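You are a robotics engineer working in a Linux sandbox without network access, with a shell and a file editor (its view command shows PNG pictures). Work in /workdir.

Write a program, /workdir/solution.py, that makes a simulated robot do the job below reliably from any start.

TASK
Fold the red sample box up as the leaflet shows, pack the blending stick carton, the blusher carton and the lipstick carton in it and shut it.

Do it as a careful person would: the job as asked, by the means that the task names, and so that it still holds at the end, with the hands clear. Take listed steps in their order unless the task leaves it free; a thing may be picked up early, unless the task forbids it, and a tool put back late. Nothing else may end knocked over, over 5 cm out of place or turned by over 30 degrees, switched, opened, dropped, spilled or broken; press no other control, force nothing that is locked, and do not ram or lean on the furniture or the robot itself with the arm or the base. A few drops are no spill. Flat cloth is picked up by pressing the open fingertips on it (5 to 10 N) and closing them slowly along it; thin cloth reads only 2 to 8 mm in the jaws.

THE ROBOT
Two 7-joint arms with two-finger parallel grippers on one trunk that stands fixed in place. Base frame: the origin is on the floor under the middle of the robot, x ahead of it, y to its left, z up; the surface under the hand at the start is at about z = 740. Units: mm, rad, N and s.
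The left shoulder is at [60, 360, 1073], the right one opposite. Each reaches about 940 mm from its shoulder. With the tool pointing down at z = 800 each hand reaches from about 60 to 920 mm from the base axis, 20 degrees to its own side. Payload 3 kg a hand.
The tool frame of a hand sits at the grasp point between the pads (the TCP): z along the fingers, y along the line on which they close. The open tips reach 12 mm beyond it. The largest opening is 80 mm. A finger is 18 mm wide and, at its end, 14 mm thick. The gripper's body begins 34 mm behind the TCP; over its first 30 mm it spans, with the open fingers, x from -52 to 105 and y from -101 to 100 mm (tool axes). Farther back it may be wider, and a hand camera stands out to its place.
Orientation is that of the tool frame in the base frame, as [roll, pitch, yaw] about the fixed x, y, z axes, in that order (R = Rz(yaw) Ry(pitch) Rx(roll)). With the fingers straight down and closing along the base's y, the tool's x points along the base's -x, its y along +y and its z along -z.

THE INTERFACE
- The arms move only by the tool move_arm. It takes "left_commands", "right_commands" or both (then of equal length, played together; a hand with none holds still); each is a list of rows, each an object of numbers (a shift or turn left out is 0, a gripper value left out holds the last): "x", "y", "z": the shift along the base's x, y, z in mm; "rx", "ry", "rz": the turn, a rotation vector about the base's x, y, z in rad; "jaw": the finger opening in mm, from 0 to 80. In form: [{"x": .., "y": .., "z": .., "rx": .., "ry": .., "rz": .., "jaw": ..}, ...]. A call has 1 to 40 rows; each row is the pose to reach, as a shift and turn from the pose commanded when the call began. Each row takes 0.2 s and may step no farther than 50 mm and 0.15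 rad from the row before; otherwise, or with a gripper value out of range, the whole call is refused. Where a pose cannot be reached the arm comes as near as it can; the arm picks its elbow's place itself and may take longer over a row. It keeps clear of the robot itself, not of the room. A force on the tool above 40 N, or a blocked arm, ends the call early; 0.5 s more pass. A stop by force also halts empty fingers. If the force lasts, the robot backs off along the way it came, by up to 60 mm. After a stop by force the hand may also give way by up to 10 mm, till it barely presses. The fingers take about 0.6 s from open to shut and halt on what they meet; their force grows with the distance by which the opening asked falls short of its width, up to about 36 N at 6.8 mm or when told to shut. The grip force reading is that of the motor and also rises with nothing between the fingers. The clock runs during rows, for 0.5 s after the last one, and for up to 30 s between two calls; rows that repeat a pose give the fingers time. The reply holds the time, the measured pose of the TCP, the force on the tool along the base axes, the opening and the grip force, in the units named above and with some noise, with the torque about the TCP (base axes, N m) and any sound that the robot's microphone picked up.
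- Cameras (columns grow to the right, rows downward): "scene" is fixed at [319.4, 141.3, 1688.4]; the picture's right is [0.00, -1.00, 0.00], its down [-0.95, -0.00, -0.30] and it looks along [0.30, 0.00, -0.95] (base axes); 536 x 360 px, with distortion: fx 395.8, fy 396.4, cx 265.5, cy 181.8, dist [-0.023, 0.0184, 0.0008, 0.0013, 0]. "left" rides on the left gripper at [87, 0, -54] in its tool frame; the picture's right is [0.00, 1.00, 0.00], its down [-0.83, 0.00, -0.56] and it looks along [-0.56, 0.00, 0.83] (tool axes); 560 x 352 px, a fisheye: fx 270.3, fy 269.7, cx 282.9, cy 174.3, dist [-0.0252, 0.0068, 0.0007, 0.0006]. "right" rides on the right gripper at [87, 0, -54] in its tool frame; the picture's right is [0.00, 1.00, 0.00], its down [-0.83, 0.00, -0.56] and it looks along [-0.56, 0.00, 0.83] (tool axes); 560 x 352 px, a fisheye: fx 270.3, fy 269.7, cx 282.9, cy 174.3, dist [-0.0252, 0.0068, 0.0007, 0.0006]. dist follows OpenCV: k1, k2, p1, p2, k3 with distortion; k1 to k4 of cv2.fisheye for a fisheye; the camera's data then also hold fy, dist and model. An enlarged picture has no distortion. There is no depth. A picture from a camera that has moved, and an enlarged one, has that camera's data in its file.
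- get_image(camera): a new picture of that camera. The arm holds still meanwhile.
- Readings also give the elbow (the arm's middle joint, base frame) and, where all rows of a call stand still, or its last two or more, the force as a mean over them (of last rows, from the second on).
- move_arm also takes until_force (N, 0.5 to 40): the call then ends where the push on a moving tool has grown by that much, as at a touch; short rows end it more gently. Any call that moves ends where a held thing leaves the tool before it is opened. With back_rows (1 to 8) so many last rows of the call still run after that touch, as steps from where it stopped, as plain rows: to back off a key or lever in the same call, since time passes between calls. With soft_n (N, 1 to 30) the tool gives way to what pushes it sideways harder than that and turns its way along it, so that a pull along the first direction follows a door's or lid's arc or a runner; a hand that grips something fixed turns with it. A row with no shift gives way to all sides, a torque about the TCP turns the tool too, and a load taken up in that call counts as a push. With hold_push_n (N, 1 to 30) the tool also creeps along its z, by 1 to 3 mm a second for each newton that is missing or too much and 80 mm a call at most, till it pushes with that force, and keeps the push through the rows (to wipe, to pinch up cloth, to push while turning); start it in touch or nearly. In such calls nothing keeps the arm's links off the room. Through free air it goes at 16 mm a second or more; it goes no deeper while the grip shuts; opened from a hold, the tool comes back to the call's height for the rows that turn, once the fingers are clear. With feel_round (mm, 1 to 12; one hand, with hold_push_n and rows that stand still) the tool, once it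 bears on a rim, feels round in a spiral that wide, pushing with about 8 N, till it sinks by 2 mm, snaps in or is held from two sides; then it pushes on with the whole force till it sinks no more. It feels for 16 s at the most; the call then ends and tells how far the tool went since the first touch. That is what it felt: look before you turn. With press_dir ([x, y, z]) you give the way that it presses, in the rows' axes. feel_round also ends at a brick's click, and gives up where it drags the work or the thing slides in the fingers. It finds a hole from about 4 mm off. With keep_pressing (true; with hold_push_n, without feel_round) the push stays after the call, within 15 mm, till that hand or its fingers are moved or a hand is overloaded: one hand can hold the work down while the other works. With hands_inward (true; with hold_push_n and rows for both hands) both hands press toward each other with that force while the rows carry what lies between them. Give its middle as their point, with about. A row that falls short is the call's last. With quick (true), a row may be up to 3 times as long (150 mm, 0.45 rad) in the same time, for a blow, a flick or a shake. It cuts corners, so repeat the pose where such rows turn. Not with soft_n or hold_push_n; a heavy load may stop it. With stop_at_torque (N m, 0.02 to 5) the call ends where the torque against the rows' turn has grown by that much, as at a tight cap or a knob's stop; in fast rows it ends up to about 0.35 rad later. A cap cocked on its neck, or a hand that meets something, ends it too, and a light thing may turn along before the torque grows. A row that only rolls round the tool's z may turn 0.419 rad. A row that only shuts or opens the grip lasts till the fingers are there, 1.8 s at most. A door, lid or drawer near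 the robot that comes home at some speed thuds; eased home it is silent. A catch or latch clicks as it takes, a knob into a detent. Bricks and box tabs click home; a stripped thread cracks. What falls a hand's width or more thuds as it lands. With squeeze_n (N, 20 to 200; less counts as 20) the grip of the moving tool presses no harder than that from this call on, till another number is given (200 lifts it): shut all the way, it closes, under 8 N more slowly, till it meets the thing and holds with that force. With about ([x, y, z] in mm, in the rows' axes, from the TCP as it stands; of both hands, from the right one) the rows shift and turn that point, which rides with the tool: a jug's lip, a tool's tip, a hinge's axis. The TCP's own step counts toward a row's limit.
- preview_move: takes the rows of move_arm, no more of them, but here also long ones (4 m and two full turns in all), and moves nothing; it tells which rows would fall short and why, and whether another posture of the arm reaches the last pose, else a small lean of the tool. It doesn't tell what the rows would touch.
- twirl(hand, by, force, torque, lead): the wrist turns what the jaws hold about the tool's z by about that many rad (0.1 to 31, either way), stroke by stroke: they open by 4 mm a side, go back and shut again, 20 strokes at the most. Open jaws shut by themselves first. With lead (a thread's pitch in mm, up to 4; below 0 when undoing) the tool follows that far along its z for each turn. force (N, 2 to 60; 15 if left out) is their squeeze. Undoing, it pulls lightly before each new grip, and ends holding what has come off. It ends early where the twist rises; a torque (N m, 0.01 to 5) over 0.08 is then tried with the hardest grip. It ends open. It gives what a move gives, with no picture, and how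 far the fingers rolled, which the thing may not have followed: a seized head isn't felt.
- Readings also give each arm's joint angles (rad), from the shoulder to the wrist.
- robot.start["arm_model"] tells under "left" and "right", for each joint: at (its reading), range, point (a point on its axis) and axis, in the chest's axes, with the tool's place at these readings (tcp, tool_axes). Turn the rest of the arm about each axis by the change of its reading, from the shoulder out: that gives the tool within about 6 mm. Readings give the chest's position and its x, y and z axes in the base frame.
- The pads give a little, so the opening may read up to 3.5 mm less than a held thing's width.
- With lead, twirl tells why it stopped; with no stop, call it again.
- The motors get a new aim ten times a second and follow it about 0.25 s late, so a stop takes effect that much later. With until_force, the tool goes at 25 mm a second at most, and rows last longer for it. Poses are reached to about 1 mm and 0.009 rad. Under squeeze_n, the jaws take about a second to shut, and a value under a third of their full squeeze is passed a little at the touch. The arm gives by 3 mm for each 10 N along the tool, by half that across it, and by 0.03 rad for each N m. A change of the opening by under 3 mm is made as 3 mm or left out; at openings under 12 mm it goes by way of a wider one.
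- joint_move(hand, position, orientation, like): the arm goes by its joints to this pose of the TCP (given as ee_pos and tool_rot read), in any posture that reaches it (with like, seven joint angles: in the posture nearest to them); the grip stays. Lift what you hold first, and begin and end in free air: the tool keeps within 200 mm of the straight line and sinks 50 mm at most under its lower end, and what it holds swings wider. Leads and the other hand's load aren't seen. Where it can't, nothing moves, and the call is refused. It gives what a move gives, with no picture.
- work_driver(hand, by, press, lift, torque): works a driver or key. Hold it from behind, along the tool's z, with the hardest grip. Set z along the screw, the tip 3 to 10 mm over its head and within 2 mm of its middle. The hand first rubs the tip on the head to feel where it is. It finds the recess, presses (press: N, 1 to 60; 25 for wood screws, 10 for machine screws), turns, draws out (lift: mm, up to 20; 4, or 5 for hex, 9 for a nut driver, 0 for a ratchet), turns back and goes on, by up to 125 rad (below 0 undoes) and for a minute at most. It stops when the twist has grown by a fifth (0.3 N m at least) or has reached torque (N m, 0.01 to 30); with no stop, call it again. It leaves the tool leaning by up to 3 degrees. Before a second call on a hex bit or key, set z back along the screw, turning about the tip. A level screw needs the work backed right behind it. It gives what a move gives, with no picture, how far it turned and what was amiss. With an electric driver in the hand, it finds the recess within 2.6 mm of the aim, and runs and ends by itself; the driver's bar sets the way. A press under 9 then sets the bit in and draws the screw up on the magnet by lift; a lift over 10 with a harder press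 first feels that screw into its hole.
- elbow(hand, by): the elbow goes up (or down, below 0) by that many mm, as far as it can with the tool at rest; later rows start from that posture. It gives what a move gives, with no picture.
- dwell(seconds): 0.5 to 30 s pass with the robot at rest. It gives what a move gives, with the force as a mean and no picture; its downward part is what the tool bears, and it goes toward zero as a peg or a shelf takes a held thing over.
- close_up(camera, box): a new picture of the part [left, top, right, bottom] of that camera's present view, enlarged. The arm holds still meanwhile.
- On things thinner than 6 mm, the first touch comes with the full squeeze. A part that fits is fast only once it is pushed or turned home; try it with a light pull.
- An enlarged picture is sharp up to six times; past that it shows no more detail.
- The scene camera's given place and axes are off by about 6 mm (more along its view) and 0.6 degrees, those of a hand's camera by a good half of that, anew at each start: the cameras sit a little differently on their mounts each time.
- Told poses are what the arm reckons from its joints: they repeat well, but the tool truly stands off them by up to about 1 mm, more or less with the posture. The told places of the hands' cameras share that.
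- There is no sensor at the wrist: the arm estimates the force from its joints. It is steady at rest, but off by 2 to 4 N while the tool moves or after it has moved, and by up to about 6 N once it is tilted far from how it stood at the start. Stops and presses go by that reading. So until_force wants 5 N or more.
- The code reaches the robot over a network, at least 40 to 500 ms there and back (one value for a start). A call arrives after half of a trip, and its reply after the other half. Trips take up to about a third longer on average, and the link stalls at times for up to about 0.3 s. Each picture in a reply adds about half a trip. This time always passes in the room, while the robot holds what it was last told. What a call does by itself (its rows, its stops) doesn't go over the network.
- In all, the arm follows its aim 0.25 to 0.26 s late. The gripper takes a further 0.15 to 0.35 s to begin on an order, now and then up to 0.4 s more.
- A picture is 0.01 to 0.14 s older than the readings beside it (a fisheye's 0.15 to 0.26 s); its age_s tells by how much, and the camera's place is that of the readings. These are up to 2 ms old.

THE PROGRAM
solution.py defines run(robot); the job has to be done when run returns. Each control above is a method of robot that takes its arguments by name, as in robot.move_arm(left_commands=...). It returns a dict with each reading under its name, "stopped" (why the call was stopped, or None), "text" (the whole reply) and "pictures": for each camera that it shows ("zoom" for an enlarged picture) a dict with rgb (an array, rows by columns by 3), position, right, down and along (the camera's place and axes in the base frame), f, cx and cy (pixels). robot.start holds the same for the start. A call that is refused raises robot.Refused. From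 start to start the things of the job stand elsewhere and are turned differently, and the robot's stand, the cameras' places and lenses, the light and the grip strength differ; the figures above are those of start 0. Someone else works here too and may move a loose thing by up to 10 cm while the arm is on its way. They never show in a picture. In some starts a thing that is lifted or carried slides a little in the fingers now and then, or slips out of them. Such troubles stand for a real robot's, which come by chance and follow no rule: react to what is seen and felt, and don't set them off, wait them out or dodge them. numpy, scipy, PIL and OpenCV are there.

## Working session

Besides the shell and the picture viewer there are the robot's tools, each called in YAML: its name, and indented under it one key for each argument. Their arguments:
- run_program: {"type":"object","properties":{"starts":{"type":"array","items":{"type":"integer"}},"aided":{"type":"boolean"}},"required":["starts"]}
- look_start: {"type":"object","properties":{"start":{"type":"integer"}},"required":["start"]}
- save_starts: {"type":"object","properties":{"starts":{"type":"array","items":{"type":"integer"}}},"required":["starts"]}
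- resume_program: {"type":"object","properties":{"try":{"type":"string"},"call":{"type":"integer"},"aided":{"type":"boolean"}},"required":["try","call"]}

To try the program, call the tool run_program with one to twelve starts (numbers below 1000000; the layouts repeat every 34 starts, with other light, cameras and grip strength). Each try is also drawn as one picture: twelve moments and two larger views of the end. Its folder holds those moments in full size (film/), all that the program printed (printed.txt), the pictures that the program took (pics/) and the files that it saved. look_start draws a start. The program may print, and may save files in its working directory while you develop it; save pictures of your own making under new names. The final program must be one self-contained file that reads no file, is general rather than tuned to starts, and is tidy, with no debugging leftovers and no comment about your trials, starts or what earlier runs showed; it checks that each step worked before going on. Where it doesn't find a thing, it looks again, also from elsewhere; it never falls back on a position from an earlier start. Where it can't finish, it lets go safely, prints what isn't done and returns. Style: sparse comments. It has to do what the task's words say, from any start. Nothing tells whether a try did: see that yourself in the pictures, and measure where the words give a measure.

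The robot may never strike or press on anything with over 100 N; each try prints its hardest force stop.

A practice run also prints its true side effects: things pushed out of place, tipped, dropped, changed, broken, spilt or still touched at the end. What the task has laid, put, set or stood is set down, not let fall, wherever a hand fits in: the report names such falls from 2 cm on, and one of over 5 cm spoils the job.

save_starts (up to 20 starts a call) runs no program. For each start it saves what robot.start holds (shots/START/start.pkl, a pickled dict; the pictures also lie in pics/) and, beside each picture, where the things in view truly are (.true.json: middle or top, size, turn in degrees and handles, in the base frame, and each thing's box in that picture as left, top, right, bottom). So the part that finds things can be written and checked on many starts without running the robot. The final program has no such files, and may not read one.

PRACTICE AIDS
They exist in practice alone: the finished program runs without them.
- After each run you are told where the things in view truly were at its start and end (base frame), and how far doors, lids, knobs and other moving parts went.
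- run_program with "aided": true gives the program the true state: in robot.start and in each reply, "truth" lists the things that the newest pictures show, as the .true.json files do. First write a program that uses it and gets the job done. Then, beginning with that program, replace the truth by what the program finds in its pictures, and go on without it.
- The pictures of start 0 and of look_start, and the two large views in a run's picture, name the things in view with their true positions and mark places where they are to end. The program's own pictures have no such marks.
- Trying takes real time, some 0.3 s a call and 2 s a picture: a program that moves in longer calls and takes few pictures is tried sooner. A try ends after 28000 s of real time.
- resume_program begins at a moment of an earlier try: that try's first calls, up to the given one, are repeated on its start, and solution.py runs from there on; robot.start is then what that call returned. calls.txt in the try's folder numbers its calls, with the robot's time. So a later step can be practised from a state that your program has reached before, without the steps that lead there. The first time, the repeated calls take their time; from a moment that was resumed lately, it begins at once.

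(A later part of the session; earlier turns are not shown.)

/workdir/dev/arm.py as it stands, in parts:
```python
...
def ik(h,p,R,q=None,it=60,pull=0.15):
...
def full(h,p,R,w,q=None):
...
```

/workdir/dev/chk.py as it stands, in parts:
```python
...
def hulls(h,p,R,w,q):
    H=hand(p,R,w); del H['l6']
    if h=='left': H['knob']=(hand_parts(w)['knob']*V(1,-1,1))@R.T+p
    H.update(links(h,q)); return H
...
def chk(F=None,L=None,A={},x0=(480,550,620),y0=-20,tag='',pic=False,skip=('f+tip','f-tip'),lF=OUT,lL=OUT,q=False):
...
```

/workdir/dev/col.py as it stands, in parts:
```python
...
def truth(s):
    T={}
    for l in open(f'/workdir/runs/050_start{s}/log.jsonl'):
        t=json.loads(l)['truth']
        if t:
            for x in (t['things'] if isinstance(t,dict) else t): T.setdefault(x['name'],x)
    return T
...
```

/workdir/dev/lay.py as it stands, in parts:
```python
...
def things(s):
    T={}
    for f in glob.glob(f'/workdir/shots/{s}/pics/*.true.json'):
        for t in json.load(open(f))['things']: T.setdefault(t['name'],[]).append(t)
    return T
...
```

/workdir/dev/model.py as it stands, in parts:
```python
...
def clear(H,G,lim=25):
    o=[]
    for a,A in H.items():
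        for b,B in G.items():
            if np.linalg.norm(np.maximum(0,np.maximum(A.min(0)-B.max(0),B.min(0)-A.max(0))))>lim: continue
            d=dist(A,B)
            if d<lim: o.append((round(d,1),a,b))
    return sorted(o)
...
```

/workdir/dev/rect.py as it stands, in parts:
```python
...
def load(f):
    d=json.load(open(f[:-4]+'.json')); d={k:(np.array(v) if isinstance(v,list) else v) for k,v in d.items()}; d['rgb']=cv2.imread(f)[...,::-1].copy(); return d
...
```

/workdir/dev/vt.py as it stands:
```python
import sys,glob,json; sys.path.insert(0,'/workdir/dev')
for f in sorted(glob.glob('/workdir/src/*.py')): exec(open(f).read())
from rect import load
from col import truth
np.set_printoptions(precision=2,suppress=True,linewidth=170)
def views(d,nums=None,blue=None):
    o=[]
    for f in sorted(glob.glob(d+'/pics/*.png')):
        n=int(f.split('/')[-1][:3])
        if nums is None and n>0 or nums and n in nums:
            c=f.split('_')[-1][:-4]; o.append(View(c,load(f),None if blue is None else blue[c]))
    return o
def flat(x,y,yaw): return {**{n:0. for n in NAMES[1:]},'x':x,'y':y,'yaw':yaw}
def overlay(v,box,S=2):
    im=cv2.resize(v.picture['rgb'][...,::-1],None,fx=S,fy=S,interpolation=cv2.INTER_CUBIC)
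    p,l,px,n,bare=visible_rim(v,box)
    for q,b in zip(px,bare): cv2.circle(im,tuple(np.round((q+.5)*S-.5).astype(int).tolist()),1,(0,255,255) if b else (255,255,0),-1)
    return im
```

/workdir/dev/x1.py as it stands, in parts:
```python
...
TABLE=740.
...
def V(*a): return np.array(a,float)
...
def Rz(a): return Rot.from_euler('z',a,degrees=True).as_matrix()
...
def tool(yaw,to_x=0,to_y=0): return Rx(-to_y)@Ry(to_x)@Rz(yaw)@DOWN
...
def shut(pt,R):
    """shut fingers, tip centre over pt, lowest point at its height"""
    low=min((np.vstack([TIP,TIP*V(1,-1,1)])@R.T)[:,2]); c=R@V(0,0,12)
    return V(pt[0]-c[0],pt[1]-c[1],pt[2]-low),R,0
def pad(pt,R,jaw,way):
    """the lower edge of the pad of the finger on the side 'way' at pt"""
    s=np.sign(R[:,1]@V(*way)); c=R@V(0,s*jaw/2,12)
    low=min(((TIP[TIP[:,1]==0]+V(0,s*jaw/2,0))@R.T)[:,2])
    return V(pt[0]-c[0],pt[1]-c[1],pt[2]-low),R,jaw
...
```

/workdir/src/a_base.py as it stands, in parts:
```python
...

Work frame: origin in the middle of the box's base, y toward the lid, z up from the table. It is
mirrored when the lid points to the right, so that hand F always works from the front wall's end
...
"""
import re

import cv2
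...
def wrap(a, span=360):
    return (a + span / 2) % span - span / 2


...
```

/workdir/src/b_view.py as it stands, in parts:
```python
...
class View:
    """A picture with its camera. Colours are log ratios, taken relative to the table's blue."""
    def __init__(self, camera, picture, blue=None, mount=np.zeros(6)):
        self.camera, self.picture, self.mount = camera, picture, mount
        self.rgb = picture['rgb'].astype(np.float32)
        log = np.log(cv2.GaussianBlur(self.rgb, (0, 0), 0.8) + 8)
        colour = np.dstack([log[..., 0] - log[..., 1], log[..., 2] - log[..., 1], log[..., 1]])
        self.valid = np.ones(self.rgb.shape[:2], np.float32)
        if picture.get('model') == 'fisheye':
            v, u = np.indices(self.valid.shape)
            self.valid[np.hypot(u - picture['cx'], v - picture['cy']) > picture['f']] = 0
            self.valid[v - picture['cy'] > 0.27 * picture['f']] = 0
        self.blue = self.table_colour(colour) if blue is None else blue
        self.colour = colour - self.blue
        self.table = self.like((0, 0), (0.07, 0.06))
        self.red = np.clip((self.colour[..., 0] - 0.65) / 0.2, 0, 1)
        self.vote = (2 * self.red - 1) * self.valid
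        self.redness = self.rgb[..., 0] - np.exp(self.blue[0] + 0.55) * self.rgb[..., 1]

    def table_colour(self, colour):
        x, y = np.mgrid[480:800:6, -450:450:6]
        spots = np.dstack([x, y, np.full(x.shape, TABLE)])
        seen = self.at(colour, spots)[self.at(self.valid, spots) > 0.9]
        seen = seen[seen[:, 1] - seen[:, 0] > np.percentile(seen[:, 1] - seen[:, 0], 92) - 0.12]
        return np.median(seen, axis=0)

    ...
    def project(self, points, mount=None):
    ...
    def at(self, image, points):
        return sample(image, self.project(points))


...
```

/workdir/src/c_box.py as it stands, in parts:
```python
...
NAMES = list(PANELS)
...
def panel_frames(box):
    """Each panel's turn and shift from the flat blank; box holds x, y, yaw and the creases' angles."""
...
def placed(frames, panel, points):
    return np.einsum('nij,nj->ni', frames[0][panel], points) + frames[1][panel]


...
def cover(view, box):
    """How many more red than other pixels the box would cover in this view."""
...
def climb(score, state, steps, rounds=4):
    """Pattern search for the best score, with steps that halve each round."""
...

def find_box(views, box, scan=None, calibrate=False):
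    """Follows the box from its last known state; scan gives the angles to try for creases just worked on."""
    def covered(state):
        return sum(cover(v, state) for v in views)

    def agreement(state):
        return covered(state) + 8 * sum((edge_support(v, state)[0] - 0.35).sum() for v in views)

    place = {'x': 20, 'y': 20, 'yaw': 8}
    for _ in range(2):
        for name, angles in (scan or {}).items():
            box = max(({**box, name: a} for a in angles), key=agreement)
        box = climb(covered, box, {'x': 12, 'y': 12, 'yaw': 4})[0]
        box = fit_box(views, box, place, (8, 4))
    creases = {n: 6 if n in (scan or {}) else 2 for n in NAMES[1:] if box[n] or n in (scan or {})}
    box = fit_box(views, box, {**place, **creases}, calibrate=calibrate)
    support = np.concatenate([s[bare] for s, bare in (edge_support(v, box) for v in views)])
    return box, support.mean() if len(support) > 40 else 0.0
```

```bash
cd /workdir; python3 - <<'EOF'
s=open('src/b_view.py').read()
s=s.replace("""        self.blue = self.table_colour(colour) if blue is None else blue
""","""        self.blue = self.table_colour(colour) if blue is None else blue
        near = (abs(colour - self.blue) < (0.09, 0.07, 0.7)).all(-1) & (self.valid > 0)
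        if near.sum() > 3000:
            self.blue = np.median(colour[near], axis=0)
""")
open('src/b_view.py','w').write(s)
EOF
cat > src/d_table.py <<'EOF'
# ---------------------------------------------------------------- the table and the cartons

CARTONS = {'blending stick': (75, 34, 21), 'blusher': (50, 50, 18), 'lipstick': (78, 23, 23)}
CELL = 3.0
GRID = np.moveaxis(np.mgrid[240:1080:CELL, -620:720:CELL], 0, -1)


def from_above(views, layer, height=0.0):
    """Each view's layer as it falls on a level plane, and how much of it is seen."""
    spots = np.dstack([GRID, np.full(GRID.shape[:2], TABLE + height)])
    return (V(*[v.at(layer(v) * v.valid, spots) for v in views]), V(*[v.at(v.valid, spots) for v in views]))


def mean_from_above(views, layer, height=0.0):
    values, seen = from_above(views, layer, height)
    return values.sum(0) / (seen.sum(0) + 0.2)


def area(*outlines):
    mask = np.zeros(GRID.shape[:2], np.uint8)
    for points in outlines:
        cv2.fillConvexPoly(mask, cv2.convexHull(np.int32(np.round((points[:, 1::-1] - GRID[0, 0, ::-1]) / CELL))), 1)
    return mask > 0


def distance_to(mask):
    return ndimage.distance_transform_edt(~mask) * CELL


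def footprint(box):
    points = placed(panel_frames(box), RIM_PANEL, RIM_PLACE)
    return area(*[points[RIM_PANEL == i] for i in range(len(NAMES))])


def find_blank(views):
    labels, count = ndimage.label(mean_from_above(views, lambda v: v.red) > 0.5)
    if not count:
        return None
    cells = GRID[labels == 1 + np.argmax(np.bincount(labels.ravel())[1:])]
    middle = cells.mean(0)
    long_way = np.linalg.eigh(np.cov(cells.T))[1][:, 1]
    found = []
    for yaw in np.degrees(np.arctan2(long_way[1], long_way[0])) + V(-90, 90):
        x, y = middle - (Rz(yaw) @ V(0, 35, 0))[:2]
        found.append(find_box(views, {**dict.fromkeys(NAMES[1:], 0.0), 'x': x, 'y': y, 'yaw': yaw}))
    box, quality = max(found, key=lambda f: f[1])
    return box if quality > 0.7 else None


def looks_like(view, name):
    if name == 'blusher':
        return view.like((0.52, -0.03), (0.17, 0.08))
    dark = np.clip((-0.45 - view.colour[..., 2]) / 0.3, 0, 1)
    if name == 'blending stick':
        return view.like((0.2, -0.08), (0.09, 0.055)) * (1 - dark)
    return np.maximum(dark * view.like((0.22, -0.12), (0.25, 0.25)), view.like((0.3, -0.24), (0.1, 0.09)) * 0.4)


def corners(carton):
    unit_box = V(*[(x, y, z) for x in (-0.5, 0.5) for y in (-0.5, 0.5) for z in (0, 1)])
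    return V(carton['x'], carton['y'], TABLE + carton['z']) + (unit_box * carton['size']) @ Rz(carton['yaw']).T


def spot_carton(views, name, within):
    """The place within that area where something of the carton's colour and size stands free."""
    size = CARTONS[name]
    like = mean_from_above(views, lambda v: looks_like(v, name), size[2] * 0.7).astype(np.float32)
    ground = mean_from_above(views, lambda v: np.maximum(v.table, v.red), size[2] * 0.7).astype(np.float32)
    offsets = np.moveaxis(np.mgrid[-66:67:CELL, -66:67:CELL], 0, -1)
    best = (0.45, None)
    for yaw in range(0, 180, 10):
        outside = (abs(offsets @ Rz(yaw)[:2, :2]) - V(*size[:2]) / 2).max(-1)
        body, ring = np.float32(outside < 0), np.float32((outside > 6) & (outside < 18))
        score = (cv2.filter2D(like, -1, body / body.sum()) * cv2.filter2D(ground, -1, ring / ring.sum())) ** 0.5 * within
        if np.nanmax(score) > best[0]:
            x, y = GRID[np.unravel_index(np.nanargmax(score), score.shape)]
            best = (np.nanmax(score), {'name': name, 'x': x, 'y': y, 'z': 0.0, 'yaw': yaw, 'size': size})
    return best[1]


def fit_carton(views, carton):
    """Fits the carton's outline; also tells how well it then fills and fits the picture."""
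    votes = []
    for v in views:
        floor = v.like((-0.15, -0.27), (0.2, 0.15))
        ground = np.maximum(np.maximum(v.table, np.clip(v.red * 2 - 1, 0, 1)), floor)
        like = looks_like(v, carton['name'])
        votes.append(np.clip(like + 0.5 * (1 - ground) - ground * (1 - like), -1, 1) * v.valid)

    def inside(v, state):
        mask = np.zeros(v.valid.shape, np.uint8)
        pixels = np.int32(np.clip(v.project(corners(state)), -2000, 2000) * 16)
        return cv2.fillConvexPoly(mask, cv2.convexHull(pixels), 1, shift=4) > 0

    def score(state):
        return sum(vote[inside(v, state)].sum() for v, vote in zip(views, votes))

    carton, best = climb(score, carton, {'x': 6, 'y': 6, 'yaw': 8}, 5)
    return carton, best / max(1, sum((inside(v, carton) * v.valid).sum() for v in views))


class Table:
    """What the survey shows of the table top: its near and right edges and what stands on it."""

    def __init__(self, views):
        self.bare = from_above(views, lambda v: v.table)[0].max(0) > 0.5
        sure = ndimage.binary_opening(mean_from_above(views, lambda v: v.table) > 0.4, iterations=4)
        labels, _ = ndimage.label(sure)
        top = labels == 1 + np.argmax(np.bincount(labels.ravel())[1:])
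        x, y = GRID[..., 0], GRID[..., 1]
        rows = top.any(0) & (abs(y[0] - 50) < 300)
        self.near = np.percentile(np.where(top, x, np.inf).min(0)[rows], 30) - CELL / 2
        columns = top.any(1) & (x[:, 0] < self.near + 400)
        self.right = np.percentile(np.where(top, y, np.inf).min(1)[columns], 30) - CELL / 2
        self.top = (x > self.near) & (y > self.right)

    def mark_obstacles(self, box, cartons):
        known = distance_to(footprint(box) | area(*[corners(c) for c in cartons])) < 14
        rim = distance_to(~self.top) < 12
        self.obstacles = ndimage.binary_opening(~self.bare & ~known & ~rim, iterations=1)
        self.room = distance_to(self.obstacles)


EOF
cat > dev/t6.py <<'EOF'
exec(open('/workdir/dev/vt.py').read())
import time; tiles=[]
for s in range(12):
    T=truth(s); vs=views(f'runs/050_start{s}')[:5]; t0=time.time()
    box=find_blank(vs); tb=Table(vs); t=T['red sample box']
    o=f"{s} box{V(box['x']-t['centre'][0],box['y']-t['centre'][1],wrap(box['yaw']-t['yaw'])).round(1)} edge {tb.near:.0f} {tb.right:.0f} "; cs=[]
    for n in CARTONS:
        c=spot_carton(vs,n,tb.top); t=T[n+' carton']
        if c is None: o+=n+' NONE '; continue
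        c,q=fit_carton(vs[1:],c); cs.append(c); o+=f"{V(c['x']-t['centre'][0],c['y']-t['centre'][1],wrap(c['yaw']-t['yaw'],90)).round(0)}{q:.2f} "
    print(o,f'{time.time()-t0:.1f}s'); tb.mark_obstacles(box,cs)
    im=np.zeros(GRID.shape[:2]+(3,),np.uint8); im[tb.bare]=(200,150,100); im[~tb.top]//=2; im[footprint(box)]=(0,0,200); im[tb.obstacles]=(255,255,255); im[area(*[corners(c) for c in cs])]=(0,255,255)
    tiles.append(im[::-1,::-1])
cv2.imwrite('pics/m.png',np.vstack([np.hstack(tiles[i:i+4]) for i in (0,4,8)]))
EOF
python3 dev/t6.py
```

```text
0 box[-1.7  1.6 -0.6] edge 386 -256 [-2.  0. -0.]0.85 [-2.  2.  3.]0.95 [-2.  2.  0.]0.65  3.8s
1 box[ 0.3 -3.2  0.7] edge 386 -412 [-2.  4.  1.]0.89 [ 2. -4.  0.]0.97 [ 1. -4. -1.]0.64  3.6s<string>:74: RuntimeWarning: invalid value encountered in sqrt
Traceback (most recent call last):
  File "/workdir/dev/t6.py", line 6, in <module>
    o=f"{s} box{V(box['x']-t['centre'][0],box['y']-t['centre'][1],wrap(box['yaw']-t['yaw'])).round(1)} edge {tb.near:.0f} {tb.right:.0f} "; cs=[]
                  ~~~^^^^^
TypeError: 'NoneType' object is not subscriptable
```

View /workdir/pics/m.png

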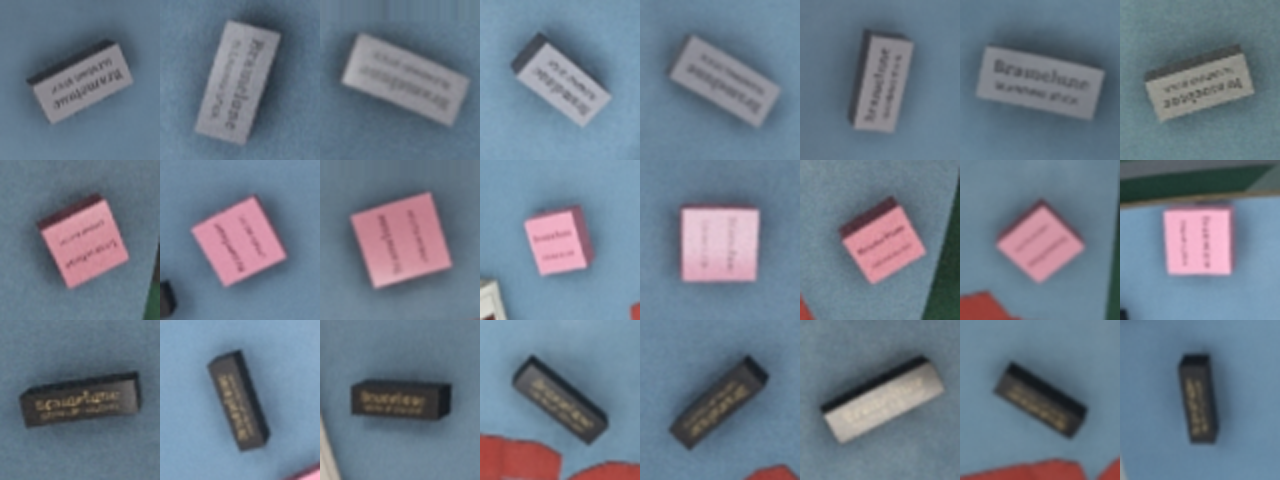

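```bash
cd /workdir; python3 - <<'EOF'
s=open('src/d_table.py').read()
a=s.index("    found = []\n"); b=s.index("def looks_like")
s=s[:a]+'''    found = []
    for yaw in np.degrees(np.arctan2(long_way[1], long_way[0])) + V(-90, 90):
        x, y = middle - (Rz(yaw) @ V(0, 35, 0))[:2]
        flat = {**dict.fromkeys(NAMES[1:], 0.0), 'x': x, 'y': y, 'yaw': yaw}
        found.append(climb(lambda box: sum(cover(v, box) for v in views), flat, {'x': 12, 'y': 12, 'yaw': 6}))
    box, quality = find_box(views, max(found, key=lambda f: f[1])[0], calibrate=True)
    return box if quality > 0.7 else None


'''+s[b:]
s=s.replace("score = (cv2.filter2D(like, -1, body / body.sum()) * cv2.filter2D(ground, -1, ring / ring.sum())) ** 0.5 * within","score = cv2.filter2D(like, -1, body / body.sum()) * cv2.filter2D(ground, -1, ring / ring.sum()) * within").replace("best = (0.45, None)","best = (0.25, None)").replace("np.nanmax(score)","score.max()").replace("np.nanargmax(score)","score.argmax()")
s=s.replace("    return best[1]\n","    print(f'{best[0]:.2f}',end=' ')\n    return best[1]\n")
open('src/d_table.py','w').write(s)
EOF
python3 dev/t6.py
```

```text
0.79 0.73 0.57 0 box[-1.2  0.6 -0.5] edge 386 -256 [ 0.  0. -0.]0.86 [-1.  0. -1.]0.96 [-2.  2.  2.]0.64  3.5s
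0.84 0.80 0.57 1 box[-0.9  1.   0.5] edge 386 -406 [-1.  1.  1.]0.89 [ 0.  1. -1.]0.98 [-1.  3. -2.]0.69  3.2s
0.83 0.79 0.60 2 box[-0.4  0.3 -0.1] edge 436 -406 [-0. -0. -1.]0.89 [-1.  1. -1.]0.98 [-2.  2.  2.]0.64  3.5s
0.74 0.71 0.55 3 box[-0.5 -0.5  0.2] edge 388 -460 [ 0.  0. -2.]0.80 [-1. -1. -5.]0.95 [ 0. -2.  0.]0.70  3.4s
0.78 0.66 0.65 4 box[-3.1  1.5 -0.1] edge 434 -306 [-2.  0.  0.]0.88 [-2.  2. -0.]0.92 [-2.  2.  1.]0.67  3.7s
0.80 0.67 0.48 5 box[-5.5  1.1 -0.1] edge 380 -258 [-5. -0.  0.]0.86 [-7.  1.  0.]0.94 [-6.  1. -0.]0.63  3.4s
0.82 0.75 0.64 6 box[-0.8 -2.4 -0.4] edge 386 -360 [-1. -4.  0.]0.87 [-2. -1.  1.]0.97 [-1. -0.  2.]0.78  3.7s
0.80 0.50 0.61 7 box[-0.2  0.3  0.5] edge 436 -408 [ 1. -1. -1.]0.93 [1. 0. 1.]0.98 [0. 0. 2.]0.61  3.2s
0.77 0.69 0.33 8 box[ 0.5  0.  -0. ] edge 386 -258 [ 0. -0. -0.]0.94 [0. 2. 0.]0.96 [1. 1. 0.]0.59  3.5s
0.84 0.71 0.53 9 box[-1.3  4.6  0.2] edge 334 -352 [-1.  4.  1.]0.88 [-2.  5.  0.]0.96 [-1.  5. -1.]0.69  3.6s
0.76 0.75 0.61 10 box[ 3.8 -2.  -0.5] edge 440 -310 [ 5. -4.  0.]0.78 [ 3. -2.  0.]0.98 [ 3. -2.  0.]0.78  3.4s
0.78 0.72 0.60 11 box[-1.7 -1.9 -0.4] edge 386 -460 [-2. -3.  1.]0.81 [-1. -2.  2.]0.96 [ 0. -2.  2.]0.73  3.5s
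```

View /workdir/pics/m.png

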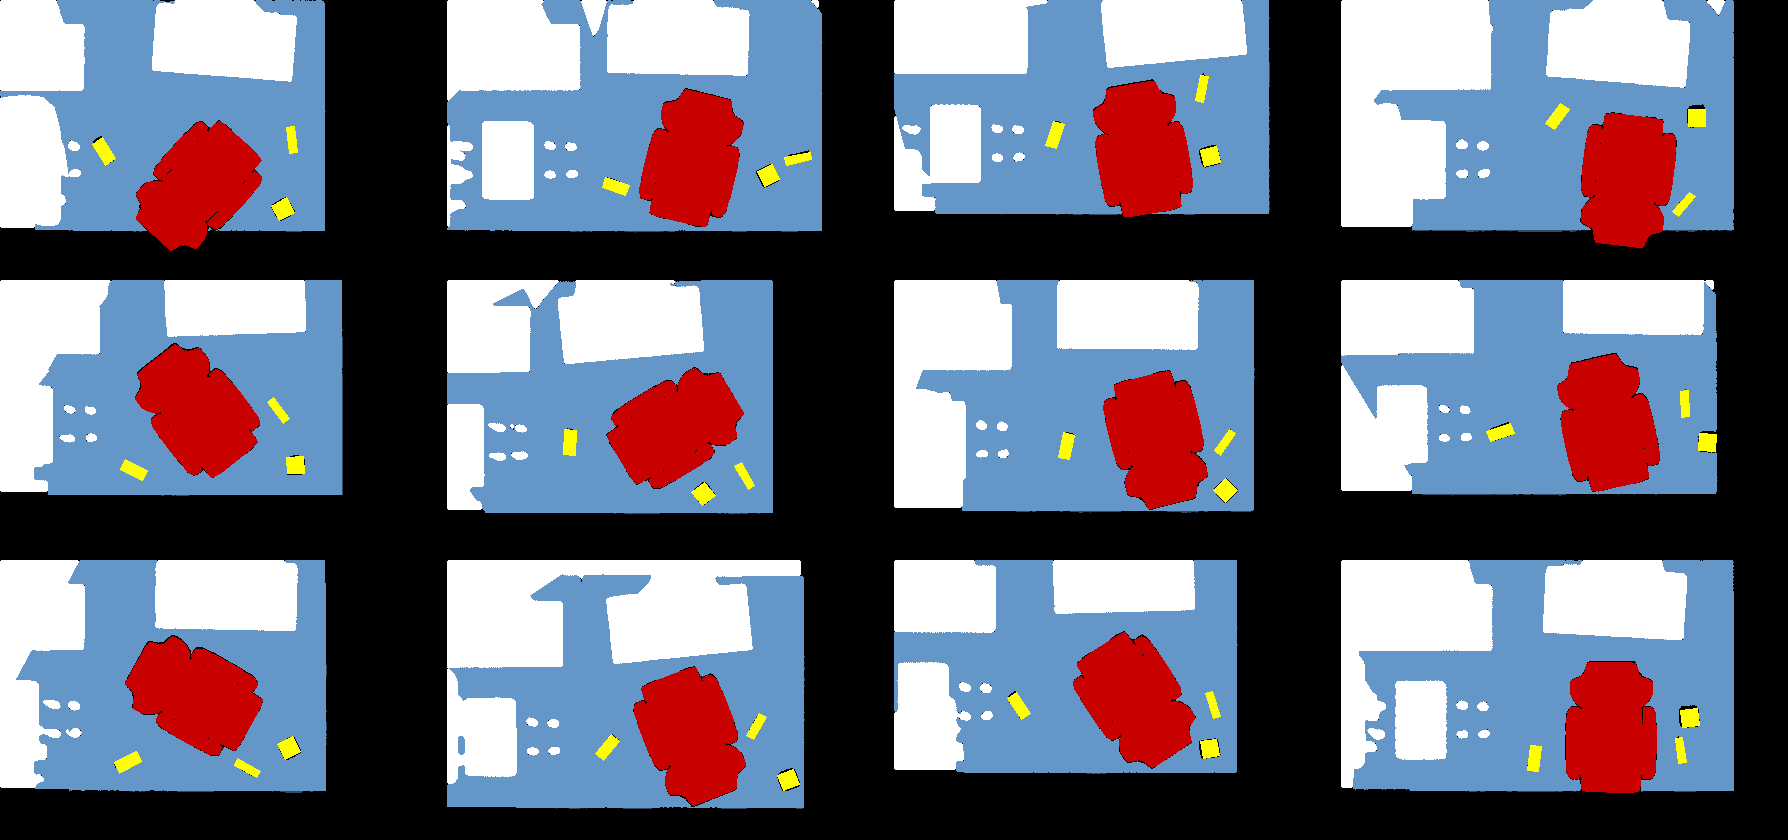

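```bash
cd /workdir
cat > dev/t7.py <<'EOF'
import sys; sys.path.insert(0,'/workdir/dev')
from chk import *
O=[-0.55,1.1,0.95,2.0,-1.15,0.5,-0.5]
def by(local,pt,R,jaw=0): return V(*pt)-R@V(*local),R,jaw
P={'side+':(shut((-35,-34,0),tool(90,0,-25)),pad((141,32,0),tool(-90,2.7),60,(1,0,0))),
'side+e':(shut((-35,-34,0),tool(90,0,-25)),pad((60,32,14),tool(-90,2.7),60,(1,0,0))),
'side-e':(shut((35,-34,0),tool(90,0,-25)),pad((-60,32,14),tool(-90,-2.7),60,(-1,0,0))),
'wing+':(pad((128,154,0),tool(90,2.7),60,(1,0,0)),shut((-30,193,0),tool(-90,0,25))),
'wing+e':(pad((63,142,9),tool(90,2.7,-10),60,(1,0,0)),shut((-30,193,0),tool(-90,0,25))),
'wing-e':(pad((-63,142,9),tool(90,-2.7,-10),60,(-1,0,0)),shut((30,193,0),tool(-90,0,25))),
'ear+':(shut((65,-25,20),tool(90,0,-13)),(V(92.5,41,31),tool(-90,2,20),0)),
'rock':(shut((0,-300,170),tool(90,0,-15)),(V(-92.5,-47,51),tool(-90,-2,-26),0)),
'roll':(by((0,20,12),(0,-31,43),tool(0,0,-32),40),shut((0,44,0),tool(-90,0,25))),
'tip':((V(-92.5,109,160),tool(90,0,22),0),shut((-10,217,0),tool(-90,0,25))),
'flap':(shut((-20,142,0),tool(90,0,-22)),by((-9,0,9),(35,198,25),tool(-90,0,20))),
'look':((V(0,-95,200),tool(90,0,-10),80),(V(0,185,200),tool(-90,0,10),80))}
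for x in (508,558,584):
  for y in (-140,-90,-40,10,40):
    o=V(x,y,740); s=f'{x} {y:4d} '
    for n,(F,L) in P.items():
        H=[];m=9;bad=''
        for h,w in (('right',F),('left',L)):
            r=near(h,w[0]+o,w[1],O); H.append(hulls(h,w[0]+o,w[1],w[2],r[0])); m=min(m,r[2]); bad+='!' if r[1]>1 else ''
        c=clear(H[0],H[1],30)
        if bad or m<0.15 or (c and c[0][0]<20): s+=f"{n}{bad}(m{m:.2f},{'%.0f %s %s'%c[0] if c else ''}) "
    print(s)
EOF
time python3 dev/t7.py
```

```text
508 -140 side+e(m0.58,19 body block) side-e(m0.63,19 body block) wing+(m0.57,12 block body) wing+e(m0.66,16 block body) wing-e(m0.60,16 block body) ear+(m0.45,0 block block) 
508  -90 side+e(m0.64,19 body block) side-e(m0.62,19 body block) wing+(m0.51,12 block body) wing+e(m0.61,16 block body) wing-e(m0.62,16 block body) ear+(m0.49,0 block block) 
508  -40 side+e(m0.70,19 body block) side-e(m0.60,19 body block) wing+(m0.44,12 block body) wing+e(m0.56,16 block body) wing-e(m0.63,16 block body) ear+(m0.53,0 block block) 
508   10 side+e(m0.68,19 body block) side-e(m0.58,19 body block) wing+(m0.35,12 block body) wing+e(m0.49,16 block body) wing-e(m0.62,16 block body) ear+(m0.56,0 block block) 
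508   40 side+e(m0.66,19 body block) side-e(m0.56,19 body block) wing+(m0.27,12 block body) wing+e(m0.45,16 block body) wing-e(m0.58,16 block body) ear+(m0.57,0 block block) 
558 -140 side+e(m0.50,19 body block) side-e(m0.55,19 body block) wing+(m0.49,12 block body) wing+e(m0.59,16 block body) wing-e(m0.52,16 block body) ear+(m0.37,0 block block) 
558  -90 side+e(m0.57,19 body block) side-e(m0.54,19 body block) wing+(m0.42,12 block body) wing+e(m0.54,16 block body) wing-e(m0.54,16 block body) ear+(m0.42,0 block block) 
558  -40 side+e(m0.63,19 body block) side-e(m0.53,19 body block) wing+(m0.33,12 block body) wing+e(m0.49,16 block body) wing-e(m0.55,16 block body) ear+(m0.46,0 block block) 
558   10 side+e(m0.61,19 body block) side-e(m0.50,19 body block) wing+!(m0.08,12 block body) wing+e(m0.42,16 block body) wing-e(m0.56,16 block body) ear+(m0.49,0 block block) 
558   40 side+e(m0.59,19 body block) side-e(m0.49,19 body block) wing+!(m0.22,12 block body) wing+e(m0.38,16 block body) wing-e(m0.52,16 block body) ear+(m0.50,0 block block) 
584 -140 side+e(m0.46,19 body block) side-e(m0.51,19 body block) wing+(m0.44,12 block body) wing+e(m0.55,16 block body) wing-e(m0.48,16 block body) ear+(m0.33,0 block block) 
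584  -90 side+e(m0.53,19 body block) side-e(m0.50,19 body block) wing+(m0.36,12 block body) wing+e(m0.50,16 block body) wing-e(m0.50,16 block body) ear+(m0.38,0 block block) 
584  -40 side+e(m0.59,19 body block) side-e(m0.49,19 body block) wing+(m0.24,12 block body) wing+e(m0.45,16 block body) wing-e(m0.51,16 block body) ear+(m0.42,0 block block) 
584   10 side+e(m0.57,19 body block) side-e(m0.46,19 body block) wing+!(m0.22,12 block body) wing+e(m0.38,16 block body) wing-e(m0.52,16 block body) ear+(m0.45,0 block block) 
584   40 side+e(m0.55,19 body block) side-e(m0.45,19 body block) wing+!(m0.24,12 block body) wing+e(m0.33,16 block body) wing-e(m0.48,16 block body) ear+(m0.46,0 block block) 
real	0m6.614s
user	0m6.516s
sys	0m0.109s
```

```bash
cd /workdir; cat > dev/t8.py <<'EOF'
exec(open('/workdir/dev/vt.py').read())
import pickle; from lay import things
o=''
for s in range(34):
    st=pickle.load(open(f'shots/{s}/start.pkl','rb')); vs=[View(c,p) for c,p in st['pictures'].items()]; tb=Table(vs); T=things(s)
    f=lambda n:'(%d,%d)'%tuple(T[n][0]['centre'][:2]) if n in T else '?'
    o+=f"{s}: {tb.near:.0f} {tb.right:.0f} yaw{T['red sample box'][0]['yaw']:.0f} {f('blusher carton')}{f('lipstick carton')}"+('\n' if s%3==2 else ' | ')
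print(o)
import chk
for z in (760,860):
  for yaw in (0,90):
    for y in (-360,-100,150):
        x=500
        while chk.ik('right',V(x,y,z),chk.tool(yaw),chk.Q0+V(0,0,0,0,0,0,-np.radians(yaw)))[1]<1: x+=10
        print(z,yaw,y,x,round(np.hypot(x-60,y+360)),end=' | ')
EOF
python3 dev/t8.py
```

```text
0: 386 -256 yaw48 (452,-130)(661,-158) | 1: 388 -406 yaw-104 (552,-245)(603,-338) | 2: 430 -406 yaw-80 (610,-230)(814,-206)
3: 386 -472 yaw83 (726,-347)(465,-307) | 4: 442 -316 yaw-52 (524,-169)(689,-118) | 5: 382 -262 yaw-149 (444,-51)(496,-175)
6: 388 -352 yaw104 (448,-274)(593,-273) | 7: 434 -412 yaw-78 (590,-381)(706,-313) | 8: 386 -258 yaw-29 (514,-149)(453,-23)
9: 328 -358 yaw111 (420,-310)(579,-214) | 10: 442 -310 yaw124 (510,-227)(641,-235) | 11: 388 -456 yaw-90 (606,-325)(507,-297)
12: 440 -408 yaw117 (774,-281)(512,-338) | 13: 488 -456 yaw56 (760,-243)(639,-346) | 14: 449 146 yaw-83 (770,-221)(604,-193)
15: 436 -364 yaw-43 (702,-170)(715,-252) | 16: 328 -418 yaw-62 (541,-341)(613,-233) | 17: 388 -310 yaw-39 (630,-183)(729,-174)
18: 436 -360 yaw-85 (662,-215)(815,-235) | 19: 488 -406 yaw42 (566,-209)(722,-283) | 20: 400 -460 yaw-78 (592,-286)(685,-332)
21: 388 -406 yaw24 (513,-333)(471,-194) | 22: 478 -358 yaw-90 (679,-168)(833,-200) | 23: 490 -408 yaw105 (596,-298)(867,-182)
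24: 340 -462 yaw139 (628,-266)(657,-391) | 25: 404 -252 yaw-142 (554,-106)(637,-177) | 26: 388 -406 yaw83 (696,-362)(546,-271)
27: 376 -408 yaw5 (447,-40)(466,-142) | 28: 440 -460 yaw5 (512,-379)(496,-245) | 29: 434 -358 yaw77 (619,-220)(621,-300)
30: 430 -412 yaw-93 (673,-306)(579,-345) | 31: 344 -358 yaw118 (467,-283)(644,-215) | 32: 434 -360 yaw-78 (684,-236)(545,-268)
33: 326 -360 yaw-67 (483,-261)(601,-210) | 
760 0 -360 870 810 | 760 0 -100 820 803 | 760 0 150 680 803 | 760 90 -360 870 810 | 760 90 -100 820 803 | 760 90 150 680 803 | 860 0 -360 870 810 | 860 0 -100 830 813 | 860 0 150 690 811 | 860 90 -360 870 810 | 860 90 -100 830 813 | 860 90 150 690 811 | 
```

```bash
cd /workdir
python3 - <<'EOF'
s=open('src/a_base.py').read()
a=s.index('Work frame'); b=s.index('"""\nimport re')
s=s[:a]+'''The blank is first turned so that its lid points to the left and one side overhangs the table's
edge. The right hand then works from the front wall's end and the left hand from the lid's end.
Box frame: origin in the middle of the base, y toward the lid, z up from the table top.
Lengths are in mm, angles in degrees.
'''+s[b:]
open('src/a_base.py','w').write(s)
s=open('src/c_box.py').read()
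s=s.replace("""        for name, angles in (scan or {}).items():
            box = max(({**box, name: a} for a in angles), key=agreement)
""","""        for name, angles in scan.items():
            box = max(({**box, name: a} for a in angles), key=agreement)
""").replace("def find_box(views, box, scan=None, calibrate=False):","def find_box(views, box, scan, calibrate=False):").replace("creases = {n: 6 if n in (scan or {}) else 2 for n in NAMES[1:] if box[n] or n in (scan or {})}","creases = {n: 6 if n in scan else 2 for n in NAMES[1:] if box[n] or n in scan}")
open('src/c_box.py','w').write(s)
s=open('src/d_table.py').read()
s=s.replace("[0], calibrate=True)","[0], {}, calibrate=True)").replace("    print(f'{best[0]:.2f}',end=' ')\n","")
a=s.index("    def mark_obstacles")
s=s[:a]+'''    def mark_obstacles(self, box, cartons):
        known = distance_to(footprint(box) | area(*[corners(c) for c in cartons])) < 14
        rim = distance_to(~self.top) < 12
        self.obstacles = ndimage.binary_opening(~self.bare & ~known & ~rim)
        self.room = distance_to(self.obstacles) - distance_to(~self.obstacles)

    def hand_room(self, spots, yaw):
        """The room that an upright hand has there. Its body is higher than the foot of what it may meet."""
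        body = V(*[(x, y) for x in (-27, 27) for y in (-102, -60, 60, 102)], (-104, -15), (-104, 15), (53, 0))
        fingers = V(*[(x, y) for x in (-10, 10) for y in (-50, 50)])
        return np.minimum(least(self.room, spots, body, yaw) + 20, least(self.room, spots, fingers, yaw))

    def station(self):
        """Where the box is best folded: in both arms' reach, with room for the hands."""
        x = self.near + 95
        choices = [y for y in range(-140, -30, 5) if y - 160 > self.right] or [self.right + 160]
        y = max(choices, key=lambda y: min(self.room[work_area(x, y)].min(), 20) - 0.1 * abs(y + 65))
        return x, y

    def parking(self, carton, hand, keep_clear, taken):
        """The best free place and hand's yaw for a carton: outside keep_clear, with finger room from taken."""
        spots = GRID[::3, ::3].reshape(-1, 2)
        long, wide, _ = V(*carton['size']) / 2
        outline = V(*[(x, y) for x in (-long, 0, long) for y in (-wide, 0, wide)])
        fingers = np.vstack([outline, V(*[(x, y) for x in (-10, 10) for y in (-wide - 28, wide + 28)])])
        free, apart = distance_to(keep_clear | ~self.top), distance_to(taken | self.obstacles)
        reach = 790 - np.linalg.norm(spots - SHOULDER[hand], axis=1)
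        travel = np.linalg.norm(spots - (carton['x'], carton['y']), axis=1)
        best = (-np.inf,)
        for yaw in (0, WORK_YAW[hand]):
            margin = np.min([least(free, spots, outline, yaw), least(apart, spots, fingers, yaw) - 6,
                             self.hand_room(spots, yaw), reach], axis=0)
            score = np.where(margin > 3, np.minimum(margin, 22) - 0.03 * travel, -np.inf)
            if score.max() > best[0]:
                best = (score.max(), *spots[score.argmax()], yaw)
        return best[1:]


def least(field, spots, outline, yaw):
    """The least value of a map under an outline, for the outline set at each of the spots."""
    cells = (np.reshape(spots, (-1, 1, 2)) + outline @ Rz(yaw)[:2, :2].T - GRID[0, 0]) / CELL
    return ndimage.map_coordinates(field, np.moveaxis(cells, -1, 0), order=1, mode='nearest').min(1)


def work_area(x, y):
    """Where the blank, the fingers and the leaning hands' cameras come near the table."""
    parts = ((-155, 155, -130, 205), (-170, 170, 10, 55), (-105, 105, -165, 255), (-45, 45, -290, 0), (-55, 65, 0, 385))
    return area(*[V((a, c), (a, d), (b, c), (b, d)) + (x, y) for a, b, c, d in parts])


def swept_area(box, x, y):
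    """What the blank passes over when it is slid to the station and turned there."""
    start, end = V(box['x'], box['y']) + (Rz(box['yaw']) @ TURN_POINT)[:2], V(x, y) + TURN_POINT[:2]
    way = [(start + (end - start) * t, box['yaw']) for t in np.linspace(0, 1, 8)]
    way += [(end, yaw) for yaw in np.linspace(wrap(box['yaw']), 0, 24)]
    swept = [footprint({**box, **dict(zip('xy', at - (Rz(yaw) @ TURN_POINT)[:2])), 'yaw': yaw}) for at, yaw in way]
    return distance_to(np.any(swept, axis=0)) < 22


'''
s=s.replace("CELL = 3.0\n","SHOULDER = {'right': V(60, -360), 'left': V(60, 360)}\nWORK_YAW = {'right': 90, 'left': -90}\nTURN_POINT = V(0, 20, 0)\nCELL = 3.0\n")
open('src/d_table.py','w').write(s)
EOF
cat > dev/t6.py <<'EOF'
exec(open('/workdir/dev/vt.py').read())
import time; tiles=[]
for s in range(12):
    vs=views(f'runs/050_start{s}'); box=find_blank(vs); tb=Table(vs)
    cs=[fit_carton(vs[1:],spot_carton(vs,n,tb.top))[0] for n in CARTONS]; tb.mark_obstacles(box,cs); x,y=tb.station(); zone=work_area(x,y)|swept_area(box,x,y)
    im=np.zeros(GRID.shape[:2]+(3,),np.uint8); im[tb.bare]=(200,150,100); im[zone]=(150,150,150); im[~tb.top]//=2; im[footprint(box)]=(0,0,200); im[tb.obstacles]=(255,255,255); im[area(*[corners(c) for c in cs])]=(0,255,255)
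    o=f'{s} {x:.0f} {y} room {tb.room[zone].min():.0f}'
    for c in cs:
        if (zone&area(corners(c))).any():
            hand='left' if c['y']>y+100 else 'right'
            p=tb.parking(c,hand,zone,footprint(box)|area(*[corners(d) for d in cs if d is not c]))
            o+=f' {hand[0]}{V(*p)}'
            if p: c.update(x=p[0],y=p[1],yaw=p[2]); im[area(corners(c))]=(0,255,0)
    print(o); tiles.append(im[::-1,::-1])
cv2.imwrite('pics/m.png',np.vstack([np.hstack(tiles[i:i+4]) for i in (0,4,8)]))
EOF
python3 dev/t6.py
```

```text
0 480 -65 room 115 r[744. -98.   0.] r[ 699. -188.   90.]
1 480 -80 room 24 l[591. 235. -90.] r[ 663. -278.    0.]
2 532 -75 room 20 r[ 645. -296.    0.]
3 484 -125 room 20 r[ 564. -368.   90.]
4 532 -65 room 3 l[510. 361.   0.] r[ 690. -251.    0.] r[ 735. -152.   90.]
5 480 -65 room 27 r[ 789. -206.    0.] r[ 708. -233.    0.]
6 480 -65 room 45 l[609. 235.   0.] r[ 690. -278.    0.]
7 532 -75 room 22 l[636. 244. -90.] r[ 618. -368.    0.]
8 480 -65 room 6 l[474. 361.   0.] r[ 690. -188.    0.] r[ 762. -116.    0.]
9 430 -65 room 15 l[537. 253. -90.] r[ 528. -305.    0.] r[ 609. -242.    0.]
10 532 -65 room 42 r[ 744. -224.    0.] r[ 645. -278.    0.]
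11 484 -130 room 22 l[591. 190. -90.] r[ 591. -422.    0.]
```

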